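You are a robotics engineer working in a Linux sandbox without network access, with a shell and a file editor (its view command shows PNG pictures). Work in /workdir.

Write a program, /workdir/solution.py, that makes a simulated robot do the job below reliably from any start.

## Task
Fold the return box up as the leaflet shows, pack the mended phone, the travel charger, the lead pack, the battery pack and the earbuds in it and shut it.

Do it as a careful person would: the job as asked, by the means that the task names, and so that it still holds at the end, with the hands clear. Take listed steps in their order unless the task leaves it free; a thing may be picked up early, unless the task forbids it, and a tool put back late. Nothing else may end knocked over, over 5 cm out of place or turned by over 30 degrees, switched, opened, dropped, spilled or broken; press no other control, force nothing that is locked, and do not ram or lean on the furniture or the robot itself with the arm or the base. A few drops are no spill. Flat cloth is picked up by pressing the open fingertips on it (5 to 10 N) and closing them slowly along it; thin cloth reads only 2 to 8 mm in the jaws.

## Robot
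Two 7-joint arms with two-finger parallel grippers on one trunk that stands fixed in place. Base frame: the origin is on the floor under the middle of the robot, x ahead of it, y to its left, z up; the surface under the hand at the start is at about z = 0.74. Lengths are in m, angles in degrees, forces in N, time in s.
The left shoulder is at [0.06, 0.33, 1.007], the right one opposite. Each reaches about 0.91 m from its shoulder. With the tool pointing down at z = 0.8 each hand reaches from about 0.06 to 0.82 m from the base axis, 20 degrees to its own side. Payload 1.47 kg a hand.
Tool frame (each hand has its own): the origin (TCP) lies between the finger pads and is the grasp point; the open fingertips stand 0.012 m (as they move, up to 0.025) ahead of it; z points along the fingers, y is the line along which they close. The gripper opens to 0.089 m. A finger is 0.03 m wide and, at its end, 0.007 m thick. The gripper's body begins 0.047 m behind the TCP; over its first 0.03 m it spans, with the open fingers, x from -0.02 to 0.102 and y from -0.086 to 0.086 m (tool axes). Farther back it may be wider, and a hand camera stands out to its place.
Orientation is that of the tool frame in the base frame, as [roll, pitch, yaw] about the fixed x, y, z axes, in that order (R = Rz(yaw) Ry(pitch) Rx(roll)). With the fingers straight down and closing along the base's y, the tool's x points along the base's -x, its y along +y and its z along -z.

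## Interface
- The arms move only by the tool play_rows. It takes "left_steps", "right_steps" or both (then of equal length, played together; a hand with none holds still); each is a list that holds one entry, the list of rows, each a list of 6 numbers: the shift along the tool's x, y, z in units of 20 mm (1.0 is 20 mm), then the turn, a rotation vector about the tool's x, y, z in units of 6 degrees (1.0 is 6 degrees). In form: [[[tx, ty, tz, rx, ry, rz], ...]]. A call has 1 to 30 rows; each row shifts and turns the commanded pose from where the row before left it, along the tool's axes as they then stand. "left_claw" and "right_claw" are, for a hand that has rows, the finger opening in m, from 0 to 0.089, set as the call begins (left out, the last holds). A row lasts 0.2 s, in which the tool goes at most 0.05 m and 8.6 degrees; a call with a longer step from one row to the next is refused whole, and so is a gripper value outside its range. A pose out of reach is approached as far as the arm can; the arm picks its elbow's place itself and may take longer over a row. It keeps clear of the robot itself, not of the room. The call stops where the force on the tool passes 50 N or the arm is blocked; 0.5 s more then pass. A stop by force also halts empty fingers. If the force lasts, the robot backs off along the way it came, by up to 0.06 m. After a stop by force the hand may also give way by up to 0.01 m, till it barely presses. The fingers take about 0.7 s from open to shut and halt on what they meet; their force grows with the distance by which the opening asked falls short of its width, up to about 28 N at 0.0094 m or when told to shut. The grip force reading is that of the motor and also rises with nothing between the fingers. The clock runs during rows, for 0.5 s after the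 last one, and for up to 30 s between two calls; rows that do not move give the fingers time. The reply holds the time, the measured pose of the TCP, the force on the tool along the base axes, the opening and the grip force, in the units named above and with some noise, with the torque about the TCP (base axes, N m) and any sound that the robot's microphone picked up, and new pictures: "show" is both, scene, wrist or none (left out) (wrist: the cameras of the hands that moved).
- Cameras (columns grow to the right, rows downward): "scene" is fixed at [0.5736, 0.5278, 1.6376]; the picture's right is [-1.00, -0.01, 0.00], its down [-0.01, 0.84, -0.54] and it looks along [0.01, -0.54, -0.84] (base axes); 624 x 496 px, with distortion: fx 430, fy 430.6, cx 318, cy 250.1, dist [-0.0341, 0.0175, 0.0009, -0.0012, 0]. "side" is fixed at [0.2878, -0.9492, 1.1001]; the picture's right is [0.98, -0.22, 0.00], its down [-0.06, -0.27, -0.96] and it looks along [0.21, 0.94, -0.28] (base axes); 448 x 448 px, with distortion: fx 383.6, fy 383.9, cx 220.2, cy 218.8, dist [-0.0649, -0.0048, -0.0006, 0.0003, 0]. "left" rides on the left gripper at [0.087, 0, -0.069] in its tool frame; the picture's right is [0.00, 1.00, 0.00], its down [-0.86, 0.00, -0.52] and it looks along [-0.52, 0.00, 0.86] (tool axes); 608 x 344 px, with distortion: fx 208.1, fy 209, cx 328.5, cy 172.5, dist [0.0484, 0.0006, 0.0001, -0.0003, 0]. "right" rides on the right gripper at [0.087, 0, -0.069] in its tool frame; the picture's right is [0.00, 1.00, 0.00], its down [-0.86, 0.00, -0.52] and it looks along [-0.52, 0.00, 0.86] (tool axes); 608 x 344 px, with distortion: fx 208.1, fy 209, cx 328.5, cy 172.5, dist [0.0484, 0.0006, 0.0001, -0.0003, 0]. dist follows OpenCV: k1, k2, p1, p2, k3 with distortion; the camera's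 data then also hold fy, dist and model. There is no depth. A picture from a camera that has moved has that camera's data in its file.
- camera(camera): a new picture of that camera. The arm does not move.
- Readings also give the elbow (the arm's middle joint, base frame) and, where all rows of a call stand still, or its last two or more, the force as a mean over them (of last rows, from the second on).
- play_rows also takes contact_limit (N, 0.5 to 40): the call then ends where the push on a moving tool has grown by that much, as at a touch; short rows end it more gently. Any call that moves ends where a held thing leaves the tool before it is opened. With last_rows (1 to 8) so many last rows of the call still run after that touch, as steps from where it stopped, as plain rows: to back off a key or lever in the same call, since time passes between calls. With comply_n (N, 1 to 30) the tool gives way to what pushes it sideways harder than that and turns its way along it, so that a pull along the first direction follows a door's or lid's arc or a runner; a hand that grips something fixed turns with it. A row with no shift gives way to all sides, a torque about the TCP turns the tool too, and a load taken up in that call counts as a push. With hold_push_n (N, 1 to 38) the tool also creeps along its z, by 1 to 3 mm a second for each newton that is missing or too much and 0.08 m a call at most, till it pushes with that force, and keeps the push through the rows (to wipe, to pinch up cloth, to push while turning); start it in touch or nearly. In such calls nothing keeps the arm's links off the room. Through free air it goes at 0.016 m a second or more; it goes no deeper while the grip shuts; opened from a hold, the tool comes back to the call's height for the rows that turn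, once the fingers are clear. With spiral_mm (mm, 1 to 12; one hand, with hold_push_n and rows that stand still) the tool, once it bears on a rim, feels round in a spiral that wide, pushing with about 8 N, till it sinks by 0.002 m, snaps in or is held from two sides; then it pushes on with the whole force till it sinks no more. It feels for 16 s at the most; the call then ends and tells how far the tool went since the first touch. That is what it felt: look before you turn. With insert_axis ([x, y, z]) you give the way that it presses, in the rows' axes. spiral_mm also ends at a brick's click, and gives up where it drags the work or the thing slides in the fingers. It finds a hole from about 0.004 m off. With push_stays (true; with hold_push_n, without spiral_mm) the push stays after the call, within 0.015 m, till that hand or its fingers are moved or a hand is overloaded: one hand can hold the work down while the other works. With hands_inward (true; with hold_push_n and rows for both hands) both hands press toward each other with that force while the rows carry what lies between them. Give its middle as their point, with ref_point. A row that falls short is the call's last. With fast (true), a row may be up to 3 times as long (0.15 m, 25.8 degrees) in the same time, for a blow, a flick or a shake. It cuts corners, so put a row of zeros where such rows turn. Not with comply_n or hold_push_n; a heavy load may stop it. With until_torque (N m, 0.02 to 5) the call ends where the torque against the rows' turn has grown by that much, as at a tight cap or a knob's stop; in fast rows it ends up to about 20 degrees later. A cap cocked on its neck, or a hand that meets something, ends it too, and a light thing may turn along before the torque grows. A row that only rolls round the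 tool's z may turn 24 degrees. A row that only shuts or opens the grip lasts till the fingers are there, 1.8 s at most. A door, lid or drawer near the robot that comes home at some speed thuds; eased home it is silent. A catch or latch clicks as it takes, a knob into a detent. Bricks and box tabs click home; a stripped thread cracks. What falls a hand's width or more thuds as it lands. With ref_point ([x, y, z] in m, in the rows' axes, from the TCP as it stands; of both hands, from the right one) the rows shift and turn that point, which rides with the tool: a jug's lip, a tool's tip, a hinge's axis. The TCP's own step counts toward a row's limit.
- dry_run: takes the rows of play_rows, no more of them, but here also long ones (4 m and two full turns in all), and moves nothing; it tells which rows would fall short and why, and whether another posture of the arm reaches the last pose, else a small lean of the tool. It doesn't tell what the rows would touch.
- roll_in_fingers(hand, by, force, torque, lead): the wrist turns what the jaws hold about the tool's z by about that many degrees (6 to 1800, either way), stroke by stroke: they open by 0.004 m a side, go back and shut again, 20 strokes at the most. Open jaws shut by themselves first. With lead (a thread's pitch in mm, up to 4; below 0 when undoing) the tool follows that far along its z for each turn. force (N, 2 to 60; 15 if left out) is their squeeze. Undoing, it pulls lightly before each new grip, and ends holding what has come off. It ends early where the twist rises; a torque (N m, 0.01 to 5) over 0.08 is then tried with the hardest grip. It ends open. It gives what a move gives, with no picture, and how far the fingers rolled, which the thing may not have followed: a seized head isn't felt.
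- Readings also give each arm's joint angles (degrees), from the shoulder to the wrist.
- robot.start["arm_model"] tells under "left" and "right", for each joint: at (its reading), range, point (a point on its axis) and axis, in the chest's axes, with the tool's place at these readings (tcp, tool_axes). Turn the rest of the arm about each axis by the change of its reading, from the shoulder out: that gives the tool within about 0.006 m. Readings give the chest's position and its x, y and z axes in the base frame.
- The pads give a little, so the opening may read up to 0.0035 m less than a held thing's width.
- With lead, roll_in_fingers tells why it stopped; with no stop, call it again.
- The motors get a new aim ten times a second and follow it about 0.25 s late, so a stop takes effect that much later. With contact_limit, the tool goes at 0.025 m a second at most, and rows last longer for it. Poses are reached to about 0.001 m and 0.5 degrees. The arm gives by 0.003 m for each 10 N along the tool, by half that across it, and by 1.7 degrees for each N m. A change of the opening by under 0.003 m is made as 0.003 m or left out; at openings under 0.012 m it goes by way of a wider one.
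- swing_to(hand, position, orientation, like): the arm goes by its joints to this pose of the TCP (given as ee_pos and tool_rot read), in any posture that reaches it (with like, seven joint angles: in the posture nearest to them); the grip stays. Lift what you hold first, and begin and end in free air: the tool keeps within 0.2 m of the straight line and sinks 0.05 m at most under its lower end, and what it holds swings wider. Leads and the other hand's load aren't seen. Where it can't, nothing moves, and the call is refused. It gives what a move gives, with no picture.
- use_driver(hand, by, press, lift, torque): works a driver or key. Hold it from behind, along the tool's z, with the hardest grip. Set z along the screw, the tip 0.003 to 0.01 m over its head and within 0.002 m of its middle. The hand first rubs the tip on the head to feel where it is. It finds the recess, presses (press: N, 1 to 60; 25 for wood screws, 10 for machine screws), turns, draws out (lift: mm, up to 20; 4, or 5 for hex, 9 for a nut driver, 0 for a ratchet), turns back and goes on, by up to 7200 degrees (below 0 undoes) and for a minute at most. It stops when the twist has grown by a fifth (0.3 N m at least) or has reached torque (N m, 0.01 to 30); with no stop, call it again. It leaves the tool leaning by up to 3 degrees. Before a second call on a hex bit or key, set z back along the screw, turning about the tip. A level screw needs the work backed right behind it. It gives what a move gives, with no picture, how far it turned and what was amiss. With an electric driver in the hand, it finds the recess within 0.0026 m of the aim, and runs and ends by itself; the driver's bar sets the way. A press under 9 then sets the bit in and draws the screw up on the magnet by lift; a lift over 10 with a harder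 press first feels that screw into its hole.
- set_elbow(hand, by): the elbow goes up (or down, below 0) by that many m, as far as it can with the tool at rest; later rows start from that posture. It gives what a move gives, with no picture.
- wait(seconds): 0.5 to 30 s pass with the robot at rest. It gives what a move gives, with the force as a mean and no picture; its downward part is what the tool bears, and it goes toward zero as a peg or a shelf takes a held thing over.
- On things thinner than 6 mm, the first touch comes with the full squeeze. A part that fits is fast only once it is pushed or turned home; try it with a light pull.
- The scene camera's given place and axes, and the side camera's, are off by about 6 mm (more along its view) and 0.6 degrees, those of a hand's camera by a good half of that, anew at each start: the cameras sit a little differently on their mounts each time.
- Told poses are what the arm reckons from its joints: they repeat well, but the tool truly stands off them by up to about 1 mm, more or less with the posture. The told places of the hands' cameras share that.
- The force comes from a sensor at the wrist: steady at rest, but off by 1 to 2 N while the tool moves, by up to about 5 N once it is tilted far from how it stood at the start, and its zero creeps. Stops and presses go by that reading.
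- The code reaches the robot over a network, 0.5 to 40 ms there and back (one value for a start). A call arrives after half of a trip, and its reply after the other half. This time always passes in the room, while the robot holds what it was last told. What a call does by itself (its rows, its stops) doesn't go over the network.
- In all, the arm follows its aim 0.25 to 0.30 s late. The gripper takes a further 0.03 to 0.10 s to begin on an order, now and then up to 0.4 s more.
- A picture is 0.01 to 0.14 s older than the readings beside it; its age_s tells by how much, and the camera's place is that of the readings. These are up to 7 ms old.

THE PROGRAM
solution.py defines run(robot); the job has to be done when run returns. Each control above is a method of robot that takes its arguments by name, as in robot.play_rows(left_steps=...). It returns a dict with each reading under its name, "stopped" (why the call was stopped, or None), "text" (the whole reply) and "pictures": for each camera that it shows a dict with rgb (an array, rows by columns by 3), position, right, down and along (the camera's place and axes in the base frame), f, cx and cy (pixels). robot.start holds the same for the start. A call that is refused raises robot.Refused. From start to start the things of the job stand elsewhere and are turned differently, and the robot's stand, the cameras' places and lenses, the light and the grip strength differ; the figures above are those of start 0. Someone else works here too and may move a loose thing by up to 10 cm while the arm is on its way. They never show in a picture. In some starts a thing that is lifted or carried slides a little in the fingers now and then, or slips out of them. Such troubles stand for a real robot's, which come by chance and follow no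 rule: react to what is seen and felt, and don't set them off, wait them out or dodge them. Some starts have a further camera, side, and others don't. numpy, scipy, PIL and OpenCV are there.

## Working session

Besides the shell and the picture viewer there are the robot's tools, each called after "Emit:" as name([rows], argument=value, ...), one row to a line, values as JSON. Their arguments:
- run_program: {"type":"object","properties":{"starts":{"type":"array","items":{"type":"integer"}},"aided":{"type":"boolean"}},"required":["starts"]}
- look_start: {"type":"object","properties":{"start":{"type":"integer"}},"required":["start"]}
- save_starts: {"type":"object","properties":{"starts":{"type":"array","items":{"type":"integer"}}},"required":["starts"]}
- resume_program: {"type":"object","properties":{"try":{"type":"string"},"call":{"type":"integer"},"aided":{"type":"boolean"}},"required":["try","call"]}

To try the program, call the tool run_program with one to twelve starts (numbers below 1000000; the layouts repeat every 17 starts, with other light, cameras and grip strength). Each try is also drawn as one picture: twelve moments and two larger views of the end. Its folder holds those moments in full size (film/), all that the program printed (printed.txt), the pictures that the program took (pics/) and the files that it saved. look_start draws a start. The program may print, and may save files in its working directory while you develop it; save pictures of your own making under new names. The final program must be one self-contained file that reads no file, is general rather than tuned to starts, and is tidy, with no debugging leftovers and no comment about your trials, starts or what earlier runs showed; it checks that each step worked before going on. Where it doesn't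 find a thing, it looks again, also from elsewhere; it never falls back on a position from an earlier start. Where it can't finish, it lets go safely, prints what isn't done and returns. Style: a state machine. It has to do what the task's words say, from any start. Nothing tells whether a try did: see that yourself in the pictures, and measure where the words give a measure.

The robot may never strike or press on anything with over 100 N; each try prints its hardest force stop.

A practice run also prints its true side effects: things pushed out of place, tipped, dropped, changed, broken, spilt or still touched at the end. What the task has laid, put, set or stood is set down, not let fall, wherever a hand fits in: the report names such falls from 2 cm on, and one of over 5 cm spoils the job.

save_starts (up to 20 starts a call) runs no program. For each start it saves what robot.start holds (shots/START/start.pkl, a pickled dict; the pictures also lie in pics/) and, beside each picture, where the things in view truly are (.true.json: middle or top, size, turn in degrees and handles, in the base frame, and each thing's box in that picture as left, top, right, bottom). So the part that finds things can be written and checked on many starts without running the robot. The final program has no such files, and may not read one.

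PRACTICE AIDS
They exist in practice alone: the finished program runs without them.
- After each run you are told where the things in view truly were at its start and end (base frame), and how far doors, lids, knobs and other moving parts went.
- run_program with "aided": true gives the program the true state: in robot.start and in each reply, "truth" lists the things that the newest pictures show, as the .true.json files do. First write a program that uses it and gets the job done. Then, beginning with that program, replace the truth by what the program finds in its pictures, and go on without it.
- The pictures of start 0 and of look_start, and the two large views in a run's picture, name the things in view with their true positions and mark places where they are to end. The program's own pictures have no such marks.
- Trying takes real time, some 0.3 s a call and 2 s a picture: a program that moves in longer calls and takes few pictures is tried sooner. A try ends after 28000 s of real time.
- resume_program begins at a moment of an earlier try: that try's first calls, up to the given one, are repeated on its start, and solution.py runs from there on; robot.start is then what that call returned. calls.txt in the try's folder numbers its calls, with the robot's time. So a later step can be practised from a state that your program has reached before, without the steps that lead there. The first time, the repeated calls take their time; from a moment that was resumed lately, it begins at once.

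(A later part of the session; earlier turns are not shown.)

```bash
cd /workdir && ls && wc -l src/*.py && cat build.sh && cat src/a_geometry.py
```

```text
__pycache__
build.sh
core.py
dbg.py
exp
lib.py
lib_old.py
mk.sh
mont.py
off.py
pics
plan.py
res.py
runs
shots
solution.py
src
start0
stats.py
t1.py
t2.py
t3.py
t4.py
t5.py
t6.py
tools.py
v
  311 src/a_geometry.py
  127 src/b_arms.py
  272 src/c_vision.py
  115 src/d_things.py
   33 src/e_bench.py
  116 src/f_steps.py
  108 src/g_plans.py
  475 src/h_job.py
 1557 total
#!/bin/bash
# usage: build.sh [extra files]; writes solution.py
cd /workdir; cat src/[a-z]_*.py "$@" > solution.py; cat src/[a-z]_*.py > core.py; python3 -m py_compile solution.py
"""Folds a flat mailer blank into a box, packs five things in it and shuts the lid.

Lengths are in mm, angles in degrees, forces in N. The world frame is the robot's base frame
lifted onto the bench. In the box frame u runs from the front wall to the lid, v to the left
and z up, from the middle of the box's floor.
"""
import enum
import itertools
from collections import Counter, namedtuple

import cv2
import numpy as np
from scipy.optimize import least_squares
from scipy.spatial import cKDTree
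from scipy.spatial.transform import Rotation

BENCH_HEIGHT = 740.0
HANDS = ('left', 'right')
SIGN = {'left': 1, 'right': -1}
OTHER = {'left': 'right', 'right': 'left'}


class Trouble(Exception):
    """A step did not go as intended."""


# ---------------------------------------------------------------- frames

def cos(degrees):
    return np.cos(np.radians(degrees))


def sin(degrees):
    return np.sin(np.radians(degrees))


def unit(vectors):
    vectors = np.asarray(vectors, float)
    return vectors / np.maximum(np.linalg.norm(vectors, axis=-1, keepdims=True), 1e-9)


def rotation(vector):
    return Rotation.from_rotvec(np.radians(vector)).as_matrix()


def frame(position=(0, 0, 0), axes=np.eye(3)):
    result = np.eye(4)
    result[:3, :3], result[:3, 3] = axes, position
    return result


def planar(x, y, yaw):
    return frame((x, y, 0), ((cos(yaw), -sin(yaw), 0), (sin(yaw), cos(yaw), 0), (0, 0, 1)))


def yaw_of(pose):
    return np.degrees(np.arctan2(pose[1, 0], pose[0, 0]))


def place_of(pose):
    return np.array([pose[0, 3], pose[1, 3], yaw_of(pose)])


def shifted(pose, by):
    return frame(by) @ pose


def hinged(point, axis, angle):
    """The motion that turns about a line."""
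    axes = rotation(np.multiply(axis, angle))
    return frame(point - axes @ point, axes)


def carry(pose, points):
    """Points taken along by a pose, or by each of a stack of poses."""
    origin = pose[:3, 3] if pose.ndim == 2 else pose[..., None, :3, 3]
    return np.asarray(points, float) @ np.swapaxes(pose[..., :3, :3], -1, -2) + origin


def corners(*spans):
    return np.array(list(itertools.product(*spans)), float)


def lattice(spans, pitch):
    """Points that fill a block, its corners among them."""
    return corners(*(np.linspace(a, b, 1 + int(np.ceil(abs(b - a) / pitch))) for a, b in spans))


def gap(points, pose, low, high):
    """The distance of points from a block, negative inside it."""
    local = carry(inverse(pose), points)
    beyond = np.maximum(low - local, local - high)
    return length(np.maximum(beyond, 0), axis=-1) + np.minimum(beyond.max(-1), 0)


def excess(value, limit):
    return np.maximum(value - limit, 0)


inverse = np.linalg.inv
length = np.linalg.norm


# ---------------------------------------------------------------- the hand

FINGER_HALF_WIDTH = 14.7
FINGER_THICKNESS = 7.0
EASY_REACH = 615.0
EASY_TWIST = 152.0
SHOULDERS = {hand: np.array([60.0, 330.0 * sign, 1007 - BENCH_HEIGHT]) for hand, sign in SIGN.items()}


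def tip_depth(opening):
    """How far the fingertips stand ahead of the TCP; they swing on 55 mm links."""
    return np.sqrt(55.0 ** 2 - (opening / 2 - 9.0) ** 2) - 29.9


def attitude(heading, lean_u=0.0, lean_v=0.0):
    """Fingers down, camera toward `heading`, wrist leaning toward +u and +v."""
    return rotation((-lean_v, lean_u, 0)) @ rotation((0, 0, heading)) @ np.diag([1.0, -1.0, -1.0])


def bearing(poses, hand):
    """The direction from the shoulder to the tool."""
    way = poses[..., :3, 3] - SHOULDERS[hand]
    return np.degrees(np.arctan2(way[..., 1], way[..., 0]))


def twist(poses, hand):
    """How far the wrist is turned from the middle of its range."""
    heading = np.degrees(np.arctan2(poses[..., 1, 0], poses[..., 0, 0]))
    return (heading - bearing(poses, hand) + 180) % 360 - 180


def angles_of(pose, hand):
    """The inverse of `attitude`, with the heading in the range that this wrist can turn through."""
    up = -pose[:3, 2]
    lean_u, lean_v = unit(up[:2]) * np.degrees(np.arctan2(length(up[:2]), up[2]))
    heading = yaw_of(rotation((-lean_v, lean_u, 0)).T @ pose[:3, :3])
    lowest = bearing(pose, hand) - 180
    return np.array([(heading - lowest) % 360 + lowest, lean_u, lean_v])


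def fingertip(point, axes, opening=0.0, edge=(0.0, 0.0)):
    """The tool pose that puts the fingertips' middle, or the given edge of them, at a point."""
    return frame(np.subtract(point, axes @ (*edge, tip_depth(opening))), axes)


def raised(pose, height):
    """A tool pose, lifted until its fingertips are at least at that height."""
    return shifted(pose, excess(height, carry(pose, (0, 0, tip_depth(0)))[2]) * UP)


def finger_blocks(opening):
    """Corner points, in the tool frame, of each finger's pad and of its knuckle."""
    tip, inner = tip_depth(opening), opening / 2
    blocks = []
    for sign in (-1, 1):
        blocks.append(corners((-15, 15), (sign * inner, sign * (inner + 11)), (tip, tip - 36)))
        blocks.append(np.r_[corners((-16, 16), (sign * inner, sign * (inner + 13)), (tip - 33,)),
                            corners((-19, 19), (sign * inner / 4, sign * (inner + 35)), (tip - 54, -47))])
    return blocks


def hand_outline(opening, pitch):
    """Points, in the tool frame, that fill the fingers, the gripper's body and the camera."""
    tip, inner = tip_depth(opening), opening / 2
    wide = max(55.0, inner + 42)
    blocks = [((-19, 19), (-inner - 33, inner + 33), (tip - 54, tip - 64)),
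              ((-22, 35), (-wide, wide), (-47, -82)), ((-52, 0), (-36, 36), (-82, -120)),
              ((50, 110), (-20, 20), (-62, -100))]
    for sign in (-1, 1):
        blocks += [((-15, 15), (sign * inner, sign * (inner + 8)), (tip, tip - 20)),
                   ((-15, 15), (sign * inner, sign * (inner + 13)), (tip - 30, tip - 42))]
    return np.concatenate([lattice(block, pitch) for block in blocks])


def stretch(poses, hand):
    """The distance from the shoulder to the wrist joint that tool poses ask for."""
    along = poses[..., :3, 2]
    arm = poses[..., :3, 3] - 247 * along - SHOULDERS[hand]
    across = unit(arm - along * np.sum(arm * along, -1, keepdims=True))
    return length(arm - 76 * across, axis=-1)


def strain(poses, hand, spare=0.0):
    """By how much tool poses go beyond what the arm does with ease."""
    return excess(stretch(poses, hand), EASY_REACH - spare) + excess(abs(twist(poses, hand)), EASY_TWIST - spare / 2)


# ---------------------------------------------------------------- the box and the things

CARD = 2.7
Panel = namedtuple('Panel', 'parent hinge outward outline')
UP = np.array([0.0, 0.0, 1.0])


def panel(parent, outward, outline):
    """A panel of the flat blank; its outline begins on the crease that joins it to its parent."""
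    outline = np.array(outline, float)
    return Panel(parent, np.r_[outline[0], CARD / 2], np.r_[outward, 0.0], outline)


def strip(parent, near, far):
    """A panel that lies across the blank, from (u, half width) at its crease to its far edge."""
    return panel(parent, (np.sign(near[0]), 0),
                 [(near[0], -near[1]), near, far, (far[0], -far[1])])


def blank_panels():
    panels = {
        'floor': strip(None, (-61.5, 111.5), (61.5, 111.5)),
        'front wall': strip('floor', (-61.5, 113), (-108.5, 113)),
        'wall top': strip('front wall', (-108.5, 112), (-115.4, 112)),
        'inner wall': strip('wall top', (-115.4, 109), (-159.5, 107)),
        'back wall': strip('floor', (61.5, 111), (108.7, 111)),
        'lid': strip('back wall', (108.7, 107.5), (221.4, 107.5)),
        'flap': strip('lid', (221.4, 101), (260.5, 90)),
    }
    for hand, sign in SIGN.items():
        def mirrored(*points):
            return np.array(points) * (1, sign)
        side = f'{hand} side'
        panels[side] = panel('floor', (0, sign), mirrored(
            (-58, 111.5), (58, 111.5), (58, 158.7), (-58, 158.7)))
        panels[f'{hand} front ear'] = panel(side, (-1, 0), mirrored(
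            (-58, 114), (-58, 157.2), (-97, 157.2), (-116.3, 147), (-116.3, 114)))
        panels[f'{hand} back ear'] = panel(side, (1, 0), mirrored(
            (58, 114), (58, 157.2), (94, 157.2), (113.5, 146), (113.5, 114)))
        panels[f'{hand} wing'] = panel('lid', (0, sign), mirrored(
            (115.5, 107.5), (215, 107.5), (200, 145.5), (158, 145.5), (140, 136), (124, 124), (117, 116)))
    return panels


PANELS = blank_panels()


def panel_frames(folds):
    """Where each panel's flat coordinates lie in the box frame, given the creases' angles."""
    frames = {None: np.eye(4)}
    for name, part in PANELS.items():
        frames[name] = frames[part.parent]
        if folds.get(name):
            frames[name] = frames[name] @ hinged(part.hinge, np.cross(part.outward, UP), folds[name])
    return frames


def within(outline, points):
    """Which points lie in a convex outline."""
    edges = np.roll(outline, -1, 0) - outline
    offsets = points[:, None, :2] - outline
    turns = edges[:, 0] * offsets[..., 1] - edges[:, 1] * offsets[..., 0]
    return np.all(turns >= 0, 1) | np.all(turns <= 0, 1)


def box_points(folds):
    """Points spread over all panels, in the box frame."""
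    frames, points = panel_frames(folds), []
    for name, part in PANELS.items():
        grid = lattice(zip(part.outline.min(0), part.outline.max(0)), 25)
        flat = np.r_[grid[within(part.outline, grid)], part.outline]
        points.append(carry(frames[name], np.c_[flat, np.full(len(flat), CARD / 2)]))
    return np.concatenate(points)


def box_blocks(box, folds):
    """Each panel but the floor as a block: pose, low corner, high corner."""
    frames = panel_frames(folds)
    return [(box @ frames[name], np.r_[part.outline.min(0), 0], np.r_[part.outline.max(0), CARD])
            for name, part in PANELS.items() if part.parent]


# size: between the jaws, along the pads, high. rounding: of the upright edges and of the others.
# berth: its u and v in the box and the direction in which the jaws close on it there.
Kind = namedtuple('Kind', 'size rounding berth')
THINGS = {
    'mended phone': Kind((44, 98, 16), (7, 1), (24, 0, 0)),
    'travel charger': Kind((42, 36, 23), (3, 2), (-23, 31, 90)),
    'earbuds': Kind((48, 38, 22), (6, 6), (-23.5, -29, 90)),
    'lead pack': Kind((68, 38, 20), (0.5, 0.5), (3, -78, 0)),
    'battery pack': Kind((58, 40, 17), (0.5, 0.5), (2, 77.5, 0)),
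}


def hull_of(kind):
    """Points that span a thing's shape, about the middle of its underside."""
    (width, depth, height), (corner, bevel) = kind.size, kind.rounding
    angles = np.r_[0:360:90][:, None] + np.linspace(0.01, 89.99, 4)
    ring = np.stack([cos(angles), sin(angles)], -1).reshape(-1, 2)
    centres = np.sign(ring) * (width / 2 - corner, depth / 2 - corner)
    return np.array([(*point, height / 2 + end * (height / 2 - bevel * (1 - sin(slope))))
                     for end in (-1, 1) for slope in (0, 35, 70)
                     for point in centres + ring * (corner - bevel * (1 - cos(slope)))])


HULLS = {name: hull_of(kind) for name, kind in THINGS.items()}


def thing_block(name, pose):
    size = np.array(THINGS[name].size, float)
    return pose, size * (-0.5, -0.5, 0), size * (0.5, 0.5, 1)


def berth_of(name):
    return shifted(planar(*THINGS[name].berth), CARD * UP)


def mismatch(pose, other):
    """How far apart two poses of a thing are, and how far turned; a half turn counts as none."""
    x, y, yaw = place_of(inverse(pose) @ other)
    return np.hypot(x, y), abs((yaw + 90) % 180 - 90)
```

```bash
cd /workdir && cat src/b_arms.py src/c_vision.py
```

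```text
# ---------------------------------------------------------------- the arms

class Slipped(Trouble):
    """What a hand held has left its fingers."""


class Arms:
    """Moves both hands through tool poses and keeps the newest readings."""

    ROW_SHIFT, ROW_TURN, ROWS_PER_CALL = 45.0, 8.2, 30

    def __init__(self, robot):
        self.robot = robot
        self.reading = dict(robot.start)
        self.aim = {hand: self.pose(hand) for hand in HANDS}
        self.clicks = 0

    def pose(self, hand):
        position = np.multiply(self.reading[f'{hand}_ee_pos'], 1000) - BENCH_HEIGHT * UP
        return frame(position, Rotation.from_euler('xyz', self.reading[f'{hand}_tool_rot'], degrees=True).as_matrix())

    def force(self, hand):
        return np.array(self.reading[f'{hand}_force'], float)

    def opening(self, hand):
        return 1000 * self.reading[f'{hand}_width']

    def note(self, reply):
        self.reading.update(reply)
        self.clicks += sum(line.count('click') for line in reply['text'].splitlines() if line.startswith('heard'))
        return reply

    def wait(self, seconds):
        self.note(self.robot.wait(seconds=seconds))

    def picture(self, hand):
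        return self.note(self.robot.camera(camera=hand))['pictures'][hand]

    def paths(self, ways, step):
        """Cuts the hands' ways into equally many rows that keep within the robot's limits."""
        legs = max(map(len, ways.values()))
        paths = {hand: [self.aim[hand]] for hand in ways}
        for leg in range(legs):
            ends = {}
            for hand, way in ways.items():
                ends[hand] = [np.r_[pose[:3, 3], angles_of(pose, hand)]
                              for pose in (paths[hand][-1], way[min(leg, len(way) - 1)])]
            rows = max(max(length(b[:3] - a[:3]) / step, length(b[3:] - a[3:]) / self.ROW_TURN)
                       for a, b in ends.values())
            rows = max(1, int(np.ceil(rows - 1e-6)))
            while True:
                pieces = {hand: [frame(x[:3], attitude(*x[3:])) for x in np.linspace(a, b, rows + 1)]
                          for hand, (a, b) in ends.items()}
                if all(6 * length(self.row(a, b)[3:]) < 8.55
                       for piece in pieces.values() for a, b in zip(piece, piece[1:])):
                    break
                rows += 1
            for hand, piece in pieces.items():
                paths[hand] += piece[1:]
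        return paths

    @staticmethod
    def row(start, end):
        step = inverse(start) @ end
        turn = np.degrees(Rotation.from_matrix(step[:3, :3]).as_rotvec())
        return [float(x) for x in np.r_[step[:3, 3] / 20, turn / 6]]

    def move(self, ways, jaws=None, pause=0, step=ROW_SHIFT, free=False, holding=False, **options):
        """Plays ways (hand: list of poses), then `pause` still rows. Tells whether a touch ended it.

        `free` says that the ways end in free air, where aim and true pose can be brought into step.
        """
        jaws = jaws or {}
        paths = self.paths({**{hand: [self.aim[hand]] for hand in jaws}, **ways}, step)
        for path in paths.values():
            path += [path[-1]] * pause
        options.update({f'{hand}_claw': float(np.clip(width, 0, 89)) / 1000 for hand, width in jaws.items()})
        done, total = 0, len(next(iter(paths.values()))) - 1
        while done < total:
            last = min(total, done + self.ROWS_PER_CALL)
            for hand, path in paths.items():
                options[f'{hand}_steps'] = [[self.row(*path[i:i + 2]) for i in range(done, last)]]
            reply = self.note(self.robot.play_rows(**options))
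            short = 'out of reach' in reply['text']
            for hand, path in paths.items():
                self.aim[hand] = path[last]
            if reply['stopped'] or short or 'hold_push_n' in options or (free and last == total):
                self.aim.update({hand: self.pose(hand) for hand in paths})
            if 'held thing' in str(reply['stopped']):
                if holding:
                    raise Slipped('the load left the fingers')
                rest = {hand: path[last:] for hand, path in paths.items()}
                return self.move(rest, free=free)
            if reply['stopped'] and 'contact_limit' in options:
                return True
            if reply['stopped'] or short:
                raise Trouble(f'the arm was held up: {reply["stopped"] or "out of reach"}')
            done = last
        return False

    def go(self, hand, *poses, jaws=None, **options):
        way = list(poses) or [self.aim[hand]]
        return self.move({hand: way}, None if jaws is None else {hand: jaws}, **options)

    def swing(self, hand, pose):
        """Goes to a pose by the joints, which leaves the elbow up and the wrist unwound."""
        like = [15 - SIGN[hand] * bearing(pose, hand), 5, -15, 115, 0, 60, SIGN[hand] * twist(pose, hand)]
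        self.note(self.robot.swing_to(
            hand=hand, position=((pose[:3, 3] + BENCH_HEIGHT * UP) / 1000).tolist(), like=[float(x) for x in like],
            orientation=Rotation.from_matrix(pose[:3, :3]).as_euler('xyz', degrees=True).tolist()))
        self.aim[hand] = self.pose(hand)

    def is_cramped(self, hand):
        joints = self.reading[f'{hand}_joint angles']
        return joints[1] < -50 or abs(joints[2]) > 70 or abs(joints[4]) > 80

    def above(self, hand, height):
        return raised(self.aim[hand], height)

    def press(self, hand, force, drift=(0, 0, 0)):
        """Presses down and keeps the push on. The hand draws back as the arm's give would creep outward."""
        pose = self.aim[hand]
        back = unit((SHOULDERS[hand] - pose[:3, 3]) * (1, 1, 0)) * force * 0.175 + drift
        self.go(hand, *[shifted(pose, back * share) for share in (0, 0, 0, 0.33, 0.67, 1)], pause=2,
                hold_push_n=force, push_stays=True, insert_axis=[float(x) for x in -pose[2, :3]])


# ---------------------------------------------------------------- pictures

WOOD_TINT = (0.26, -0.42)


def tint_of(rgb):
    """Colour without brightness: log(red / green) and log(blue / green)."""
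    logs = np.log(rgb)
    return logs[..., ::2] - logs[..., 1:2]


def wood_colour(rgb):
    pixels = rgb[::4, ::4].reshape(-1, 3)
    pixels = pixels[(pixels[:, 1] > 45) & (pixels[:, 0] < 250)]
    tints, centre = tint_of(pixels), np.array(WOOD_TINT)
    for window in (0.2, 0.12, 0.08, 0.08):
        near = length(tints - centre, axis=1) < window
        if near.sum() < 50:
            return np.exp([WOOD_TINT[0], 0, WOOD_TINT[1]]) * np.median(rgb[..., 1]) * 0.7
        centre = np.median(tints[near], 0)
    return np.exp([centre[0], 0, centre[1]]) * np.median(pixels[near, 1])


def sample(image, pixels):
    pixels = pixels.astype(np.float32)
    return cv2.remap(image, pixels[..., 0], pixels[..., 1], cv2.INTER_LINEAR)


def fill(mask, points, value=1):
    hull = cv2.convexHull(np.round(np.clip(points, -3000, 3000) * 16).astype(np.int32))
    cv2.fillConvexPoly(mask, hull, value, cv2.LINE_8, 4)
    return mask


def disc(radius):
    return cv2.getStructuringElement(cv2.MORPH_ELLIPSE, (2 * radius + 1,) * 2)


class View:
    """A hand camera's picture, in colours relative to the bench's wood.

    `mount` is the correction of the camera's told place (shift, turn), shared by all its pictures.
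    """

    def __init__(self, picture, tool, opening, mount):
        rgb = np.asarray(picture['rgb'], np.float32)[..., :3] + 1
        self.colour = cv2.GaussianBlur((rgb / wood_colour(rgb)).astype(np.float32), (0, 0), 0.6)
        self.white = self.colour[..., 2] - self.colour[..., 0]
        self.card = np.clip(self.white / self.colour[..., 0] * 4 - 2, -1, 1)
        self.red, self.blue = np.moveaxis(tint_of(self.colour), -1, 0)
        axes = np.transpose([picture['right'], picture['down'], picture['along']])
        self.told = frame(np.multiply(picture['position'], 1000) - BENCH_HEIGHT * UP,
                          Rotation.from_matrix(axes).as_matrix())
        self.focal = np.array([picture['f'], picture.get('fy', picture['f'])])
        self.centre = np.array([picture['cx'], picture['cy']])
        self.distortion = picture.get('dist', (0, 0, 0, 0, 0))
        self.tool, self.mount = tool, mount
        self.fingers = np.zeros(rgb.shape[:2], np.uint8)
        for block in finger_blocks(opening):
            fill(self.fingers, self.project(carry(tool, block)))
        self.clear = 1 - cv2.dilate(self.fingers, disc(7))
        self.clear[:3] = self.clear[-12:] = self.clear[:, :3] = self.clear[:, -3:] = 0

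    @property
    def camera(self):
        return self.told @ frame(self.mount[:3], rotation(self.mount[3:]))

    def project(self, points):
        local = carry(inverse(self.camera), points)
        x, y = np.moveaxis(np.clip(local[..., :2] / np.maximum(local[..., 2:], 1), -3, 3), -1, 0)
        k1, k2, p1, p2, k3 = self.distortion
        r2 = x * x + y * y
        radial = 1 + r2 * (k1 + r2 * (k2 + r2 * k3))
        return self.centre + self.focal * np.stack([
            x * radial + 2 * p1 * x * y + p2 * (r2 + 2 * x * x),
            y * radial + 2 * p2 * x * y + p1 * (r2 + 2 * y * y)], -1)

    def on_level(self, pixel, height):
        """The points at that height which show at pixels."""
        ray = cv2.undistortPoints(np.reshape((pixel - self.centre) / self.focal, (-1, 1, 2)),
                                  np.eye(3), np.array(self.distortion, float)).reshape(np.shape(pixel))
        ray, eye = np.insert(ray, 2, 1, -1) @ self.camera[:3, :3].T, self.camera[:3, 3]
        return eye + ray * (height - eye[2]) / np.minimum(ray[..., 2:], -1e-3)

    def sees(self, points):
        return sample(self.clear, self.project(points)[None])[0] > 0

    def from_above(self, image):
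        """The image laid out on the bench's grid, and where it tells anything."""
        pixels = self.project(GRID)
        return sample(image, pixels), sample(self.clear, pixels) > 0


CELL = 4.0
GRID_ORIGIN = np.array([100.0, -680.0, 0.0])
GRID = GRID_ORIGIN + CELL * np.moveaxis(np.mgrid[:230, :340, :1][..., 0], 0, -1)


def cells_of(points):
    """(column, row) on the bench's grid."""
    return ((points - GRID_ORIGIN) / CELL)[..., 1::-1]


# ---------------------------------------------------------------- seeing the box

def panel_outlines(box, folds):
    frames = panel_frames(folds)
    return [carry(box @ frames[name], np.insert(part.outline, 2, CARD / 2, 1)) for name, part in PANELS.items()]


def find_box(views, folds):
    """The box's rough pose, by laying its shape over the bench's white patches."""
    total, count = 0, 0
    for view in views:
        white, seen = view.from_above(view.card)
        total, count = total + white * seen, count + seen
    white = (total / np.maximum(count, 1)).astype(np.float32)
    half, best = 80, (0, None)
    padded = np.pad(white, half)
    for yaw in range(-60, 61, 3):
        shape = np.zeros((2 * half + 1,) * 2, np.uint8)
        for outline in panel_outlines(planar(0, 0, yaw), folds):
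            fill(shape, outline[:, 1::-1] / CELL + half)
        shape = cv2.morphologyEx(shape, cv2.MORPH_CLOSE, disc(1))
        ring = cv2.dilate(shape, disc(5)) - shape
        template = (shape / shape.sum() - ring / ring.sum()).astype(np.float32) / 2
        _, score, _, (column, row) = cv2.minMaxLoc(cv2.matchTemplate(padded, template, cv2.TM_CCORR))
        if score > best[0]:
            best = score, planar(*GRID[row, column, :2], yaw)
    return best[1] if best[0] > 0.4 else None


def outline_samples(name):
    """Points along a panel's outline, their outward normals, and which of them lie on creases."""
    part = PANELS[name]
    points, normals = [], []
    for start, end in zip(part.outline, np.roll(part.outline, -1, 0)):
        span = length(end - start)
        normal = unit((end - start) @ [[0, 1], [-1, 0]])
        normal *= np.sign(normal @ (start - part.outline.mean(0)))
        for along in np.linspace(4, span - 4, int(span / 6)):
            points.append(np.r_[start + (end - start) * along / span, CARD / 2])
            normals.append(np.r_[normal, 0])
    points, normals = np.array(points), np.array(normals)
    joined = [other for key, other in PANELS.items() if key == part.parent or other.parent == name]
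    return points, normals, np.any([within(other.outline, points + normals / 2) for other in joined], 0)


SAMPLES = {name: outline_samples(name) for name in PANELS}
PANEL_NAMES = list(PANELS)


def first_hit(frames, eye, targets):
    """The index of the first panel on the ray from the eye through each target, or -1."""
    nearest, which = np.full(len(targets), np.inf), np.full(len(targets), -1)
    for index, (name, part) in enumerate(PANELS.items()):
        back = inverse(frames[name])
        start = carry(back, eye)
        rays = carry(back, targets) - start
        share = (CARD / 2 - start[2]) / np.where(abs(rays[:, 2]) < 1e-6, 1e-6, rays[:, 2])
        hit = (share > 0) & (share < nearest) & within(part.outline, start + rays * share[:, None])
        nearest[hit], which[hit] = share[hit], index
    return which


def visible_outline(view, box, folds, names):
    """Where the named panels should show white against something else.

    Returns each point's panel, its flat coordinates, its pixel and the outward normal in the picture.
    """
    frames, eye = panel_frames(folds), carry(inverse(box), view.camera[:3, 3])
    parts = []
    for name in names:
        points, normals, creased = SAMPLES[name]
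        rays = unit(carry(inverse(frames[name]), eye) - points)
        across = unit(np.cross(np.cross(UP, normals), rays))
        across *= np.sign(np.sum(across * normals, 1, keepdims=True))
        flat = points + CARD / 2 * np.where(creased[:, None], across, np.sign(rays[:, 2:]) * UP)
        cut_shows = ~creased & (np.sum(rays * normals, 1) > 0.6)
        turn = frames[name][:3, :3].T
        parts.append((np.full(len(flat), PANEL_NAMES.index(name)), flat, carry(frames[name], flat),
                      across @ turn, np.cross(UP, normals) @ turn, cut_shows, abs(rays[:, 2]) > 0.2))
    index, flat, point, across, along, cut_shows, steep = map(np.concatenate, zip(*parts))
    inside, outside = np.split(first_hit(frames, eye, np.r_[point - 2.5 * across, point + 5 * across]), 2)
    pixel, ahead, beside = view.project(carry(box, [point, point + along, point + across]))
    normal = unit((ahead - pixel) @ [[0, 1], [-1, 0]])
    normal *= np.sign(np.sum(normal * (beside - pixel), 1, keepdims=True))
    keep = steep & (inside == index) & ((outside < 0) | (cut_shows & (point[:, 2] > 10)))
    keep &= sample(view.clear, pixel[None])[0] > 0
    return index[keep], flat[keep], pixel[keep], normal[keep]


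def snap(image, pixel, normal, reach):
    """How far along each normal the image falls most steeply, and whether it clearly does."""
    if not len(pixel):
        return np.zeros(0), np.zeros(0, bool)
    steps = np.arange(-reach - 1.5, reach + 1.6, 0.5)
    line = pixel[:, None] + steps[:, None] * normal[:, None]
    tangent = (normal @ [[0, 1], [-1, 0]])[:, None]
    profile = sum(sample(image, line + side * tangent) for side in (-1.2, 0, 1.2)) / 3
    drop = profile[:, :-4] - profile[:, 4:]
    rows, peak = np.arange(len(drop)), 1 + np.argmax(drop[:, 1:-1], 1)
    before, top, after = (drop[rows, peak + k] for k in (-1, 0, 1))
    fine = np.clip((after - before) / np.maximum(4 * top - 2 * before - 2 * after, 1e-6), -0.5, 0.5)
    return steps[peak + 2] + fine / 2, (top > 0.13) & (top >= before) & (top >= after)


def fit_box(views, box, folds, names, loose=(), mounts=(), reaches=(9, 4, 2)):
    """Fits the box's pose, the `loose` folds and the given camera mounts to the named panels' outlines."""
    folds = dict(folds)
    for reach in reaches:
        marks = []
        for view in views:
            index, flat, pixel, normal = visible_outline(view, box, folds, names)
            offset, found = snap(view.white, pixel, normal, reach)
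            marks.append((index[found], flat[found], (pixel + offset[:, None] * normal)[found], normal[found]))
        start = np.concatenate([place_of(box), [folds[name] for name in loose], *mounts])

        def adopt(values):
            folds.update(zip(loose, values[3:]))
            for mount, new in zip(mounts, values[3 + len(loose):].reshape(-1, 6)):
                mount[:] = new
            return planar(*values[:3])

        def misfit(change):
            pose, frames = adopt(start + change), panel_frames(folds)
            frames = pose @ np.array([frames[name] for name in PANEL_NAMES])
            errors = [change / 30] + [mount / (8, 8, 8, 0.8, 0.8, 0.8) for mount in mounts]
            for view, (index, flat, target, normal) in zip(views, marks):
                points = np.einsum('nij,nj->ni', frames[index, :3, :3], flat) + frames[index, :3, 3]
                errors.append(np.sum((view.project(points) - target) * normal, 1))
            return np.concatenate(errors)

        box = adopt(start + least_squares(misfit, 0 * start, loss='cauchy', f_scale=reach / 4,
                                          x_scale='jac', max_nfev=12, ftol=1e-4).x)
    return box, folds


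def agreement(views, box, folds, names):
    """How many of the named panels' outline points show where they should, and how many should."""
    found = np.concatenate([snap(view.white, *visible_outline(view, box, folds, names)[2:], 1.5)[1]
                            for view in views])
    return int(found.sum()), len(found)


def cover(views, box, folds):
    """How much more card than bench the pictures show inside the box's shape."""
    outlines, total = panel_outlines(box, folds), 0
    splits = np.cumsum([len(outline) for outline in outlines])[:-1]
    for view in views:
        shape = np.zeros_like(view.clear)
        for pixels in np.split(view.project(np.concatenate(outlines)), splits):
            fill(shape, pixels)
        total += np.sum(view.card, where=shape & view.clear > 0)
    return total


def scan_folds(views, box, folds, expected):
    """The angles of some creases that explain the pictures best; what they leave open stays as expected."""
    def merit(angles):
        return cover(views, box, {**folds, **angles}) - 0.6 * sum(abs(angles[name] - expected[name]) for name in angles)

    results = []
    for angles in (expected, {name: folds.get(name, 0) for name in expected}):
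        for spread, pitch in ((60, 12), (12, 3)):
            for name in expected:
                angles = max(({**angles, name: angle} for angle in angles[name] + np.arange(-spread, spread + 1, pitch)
                              if -2 < angle < 125), key=merit)
        results.append(angles)
    return max(results, key=merit)
```

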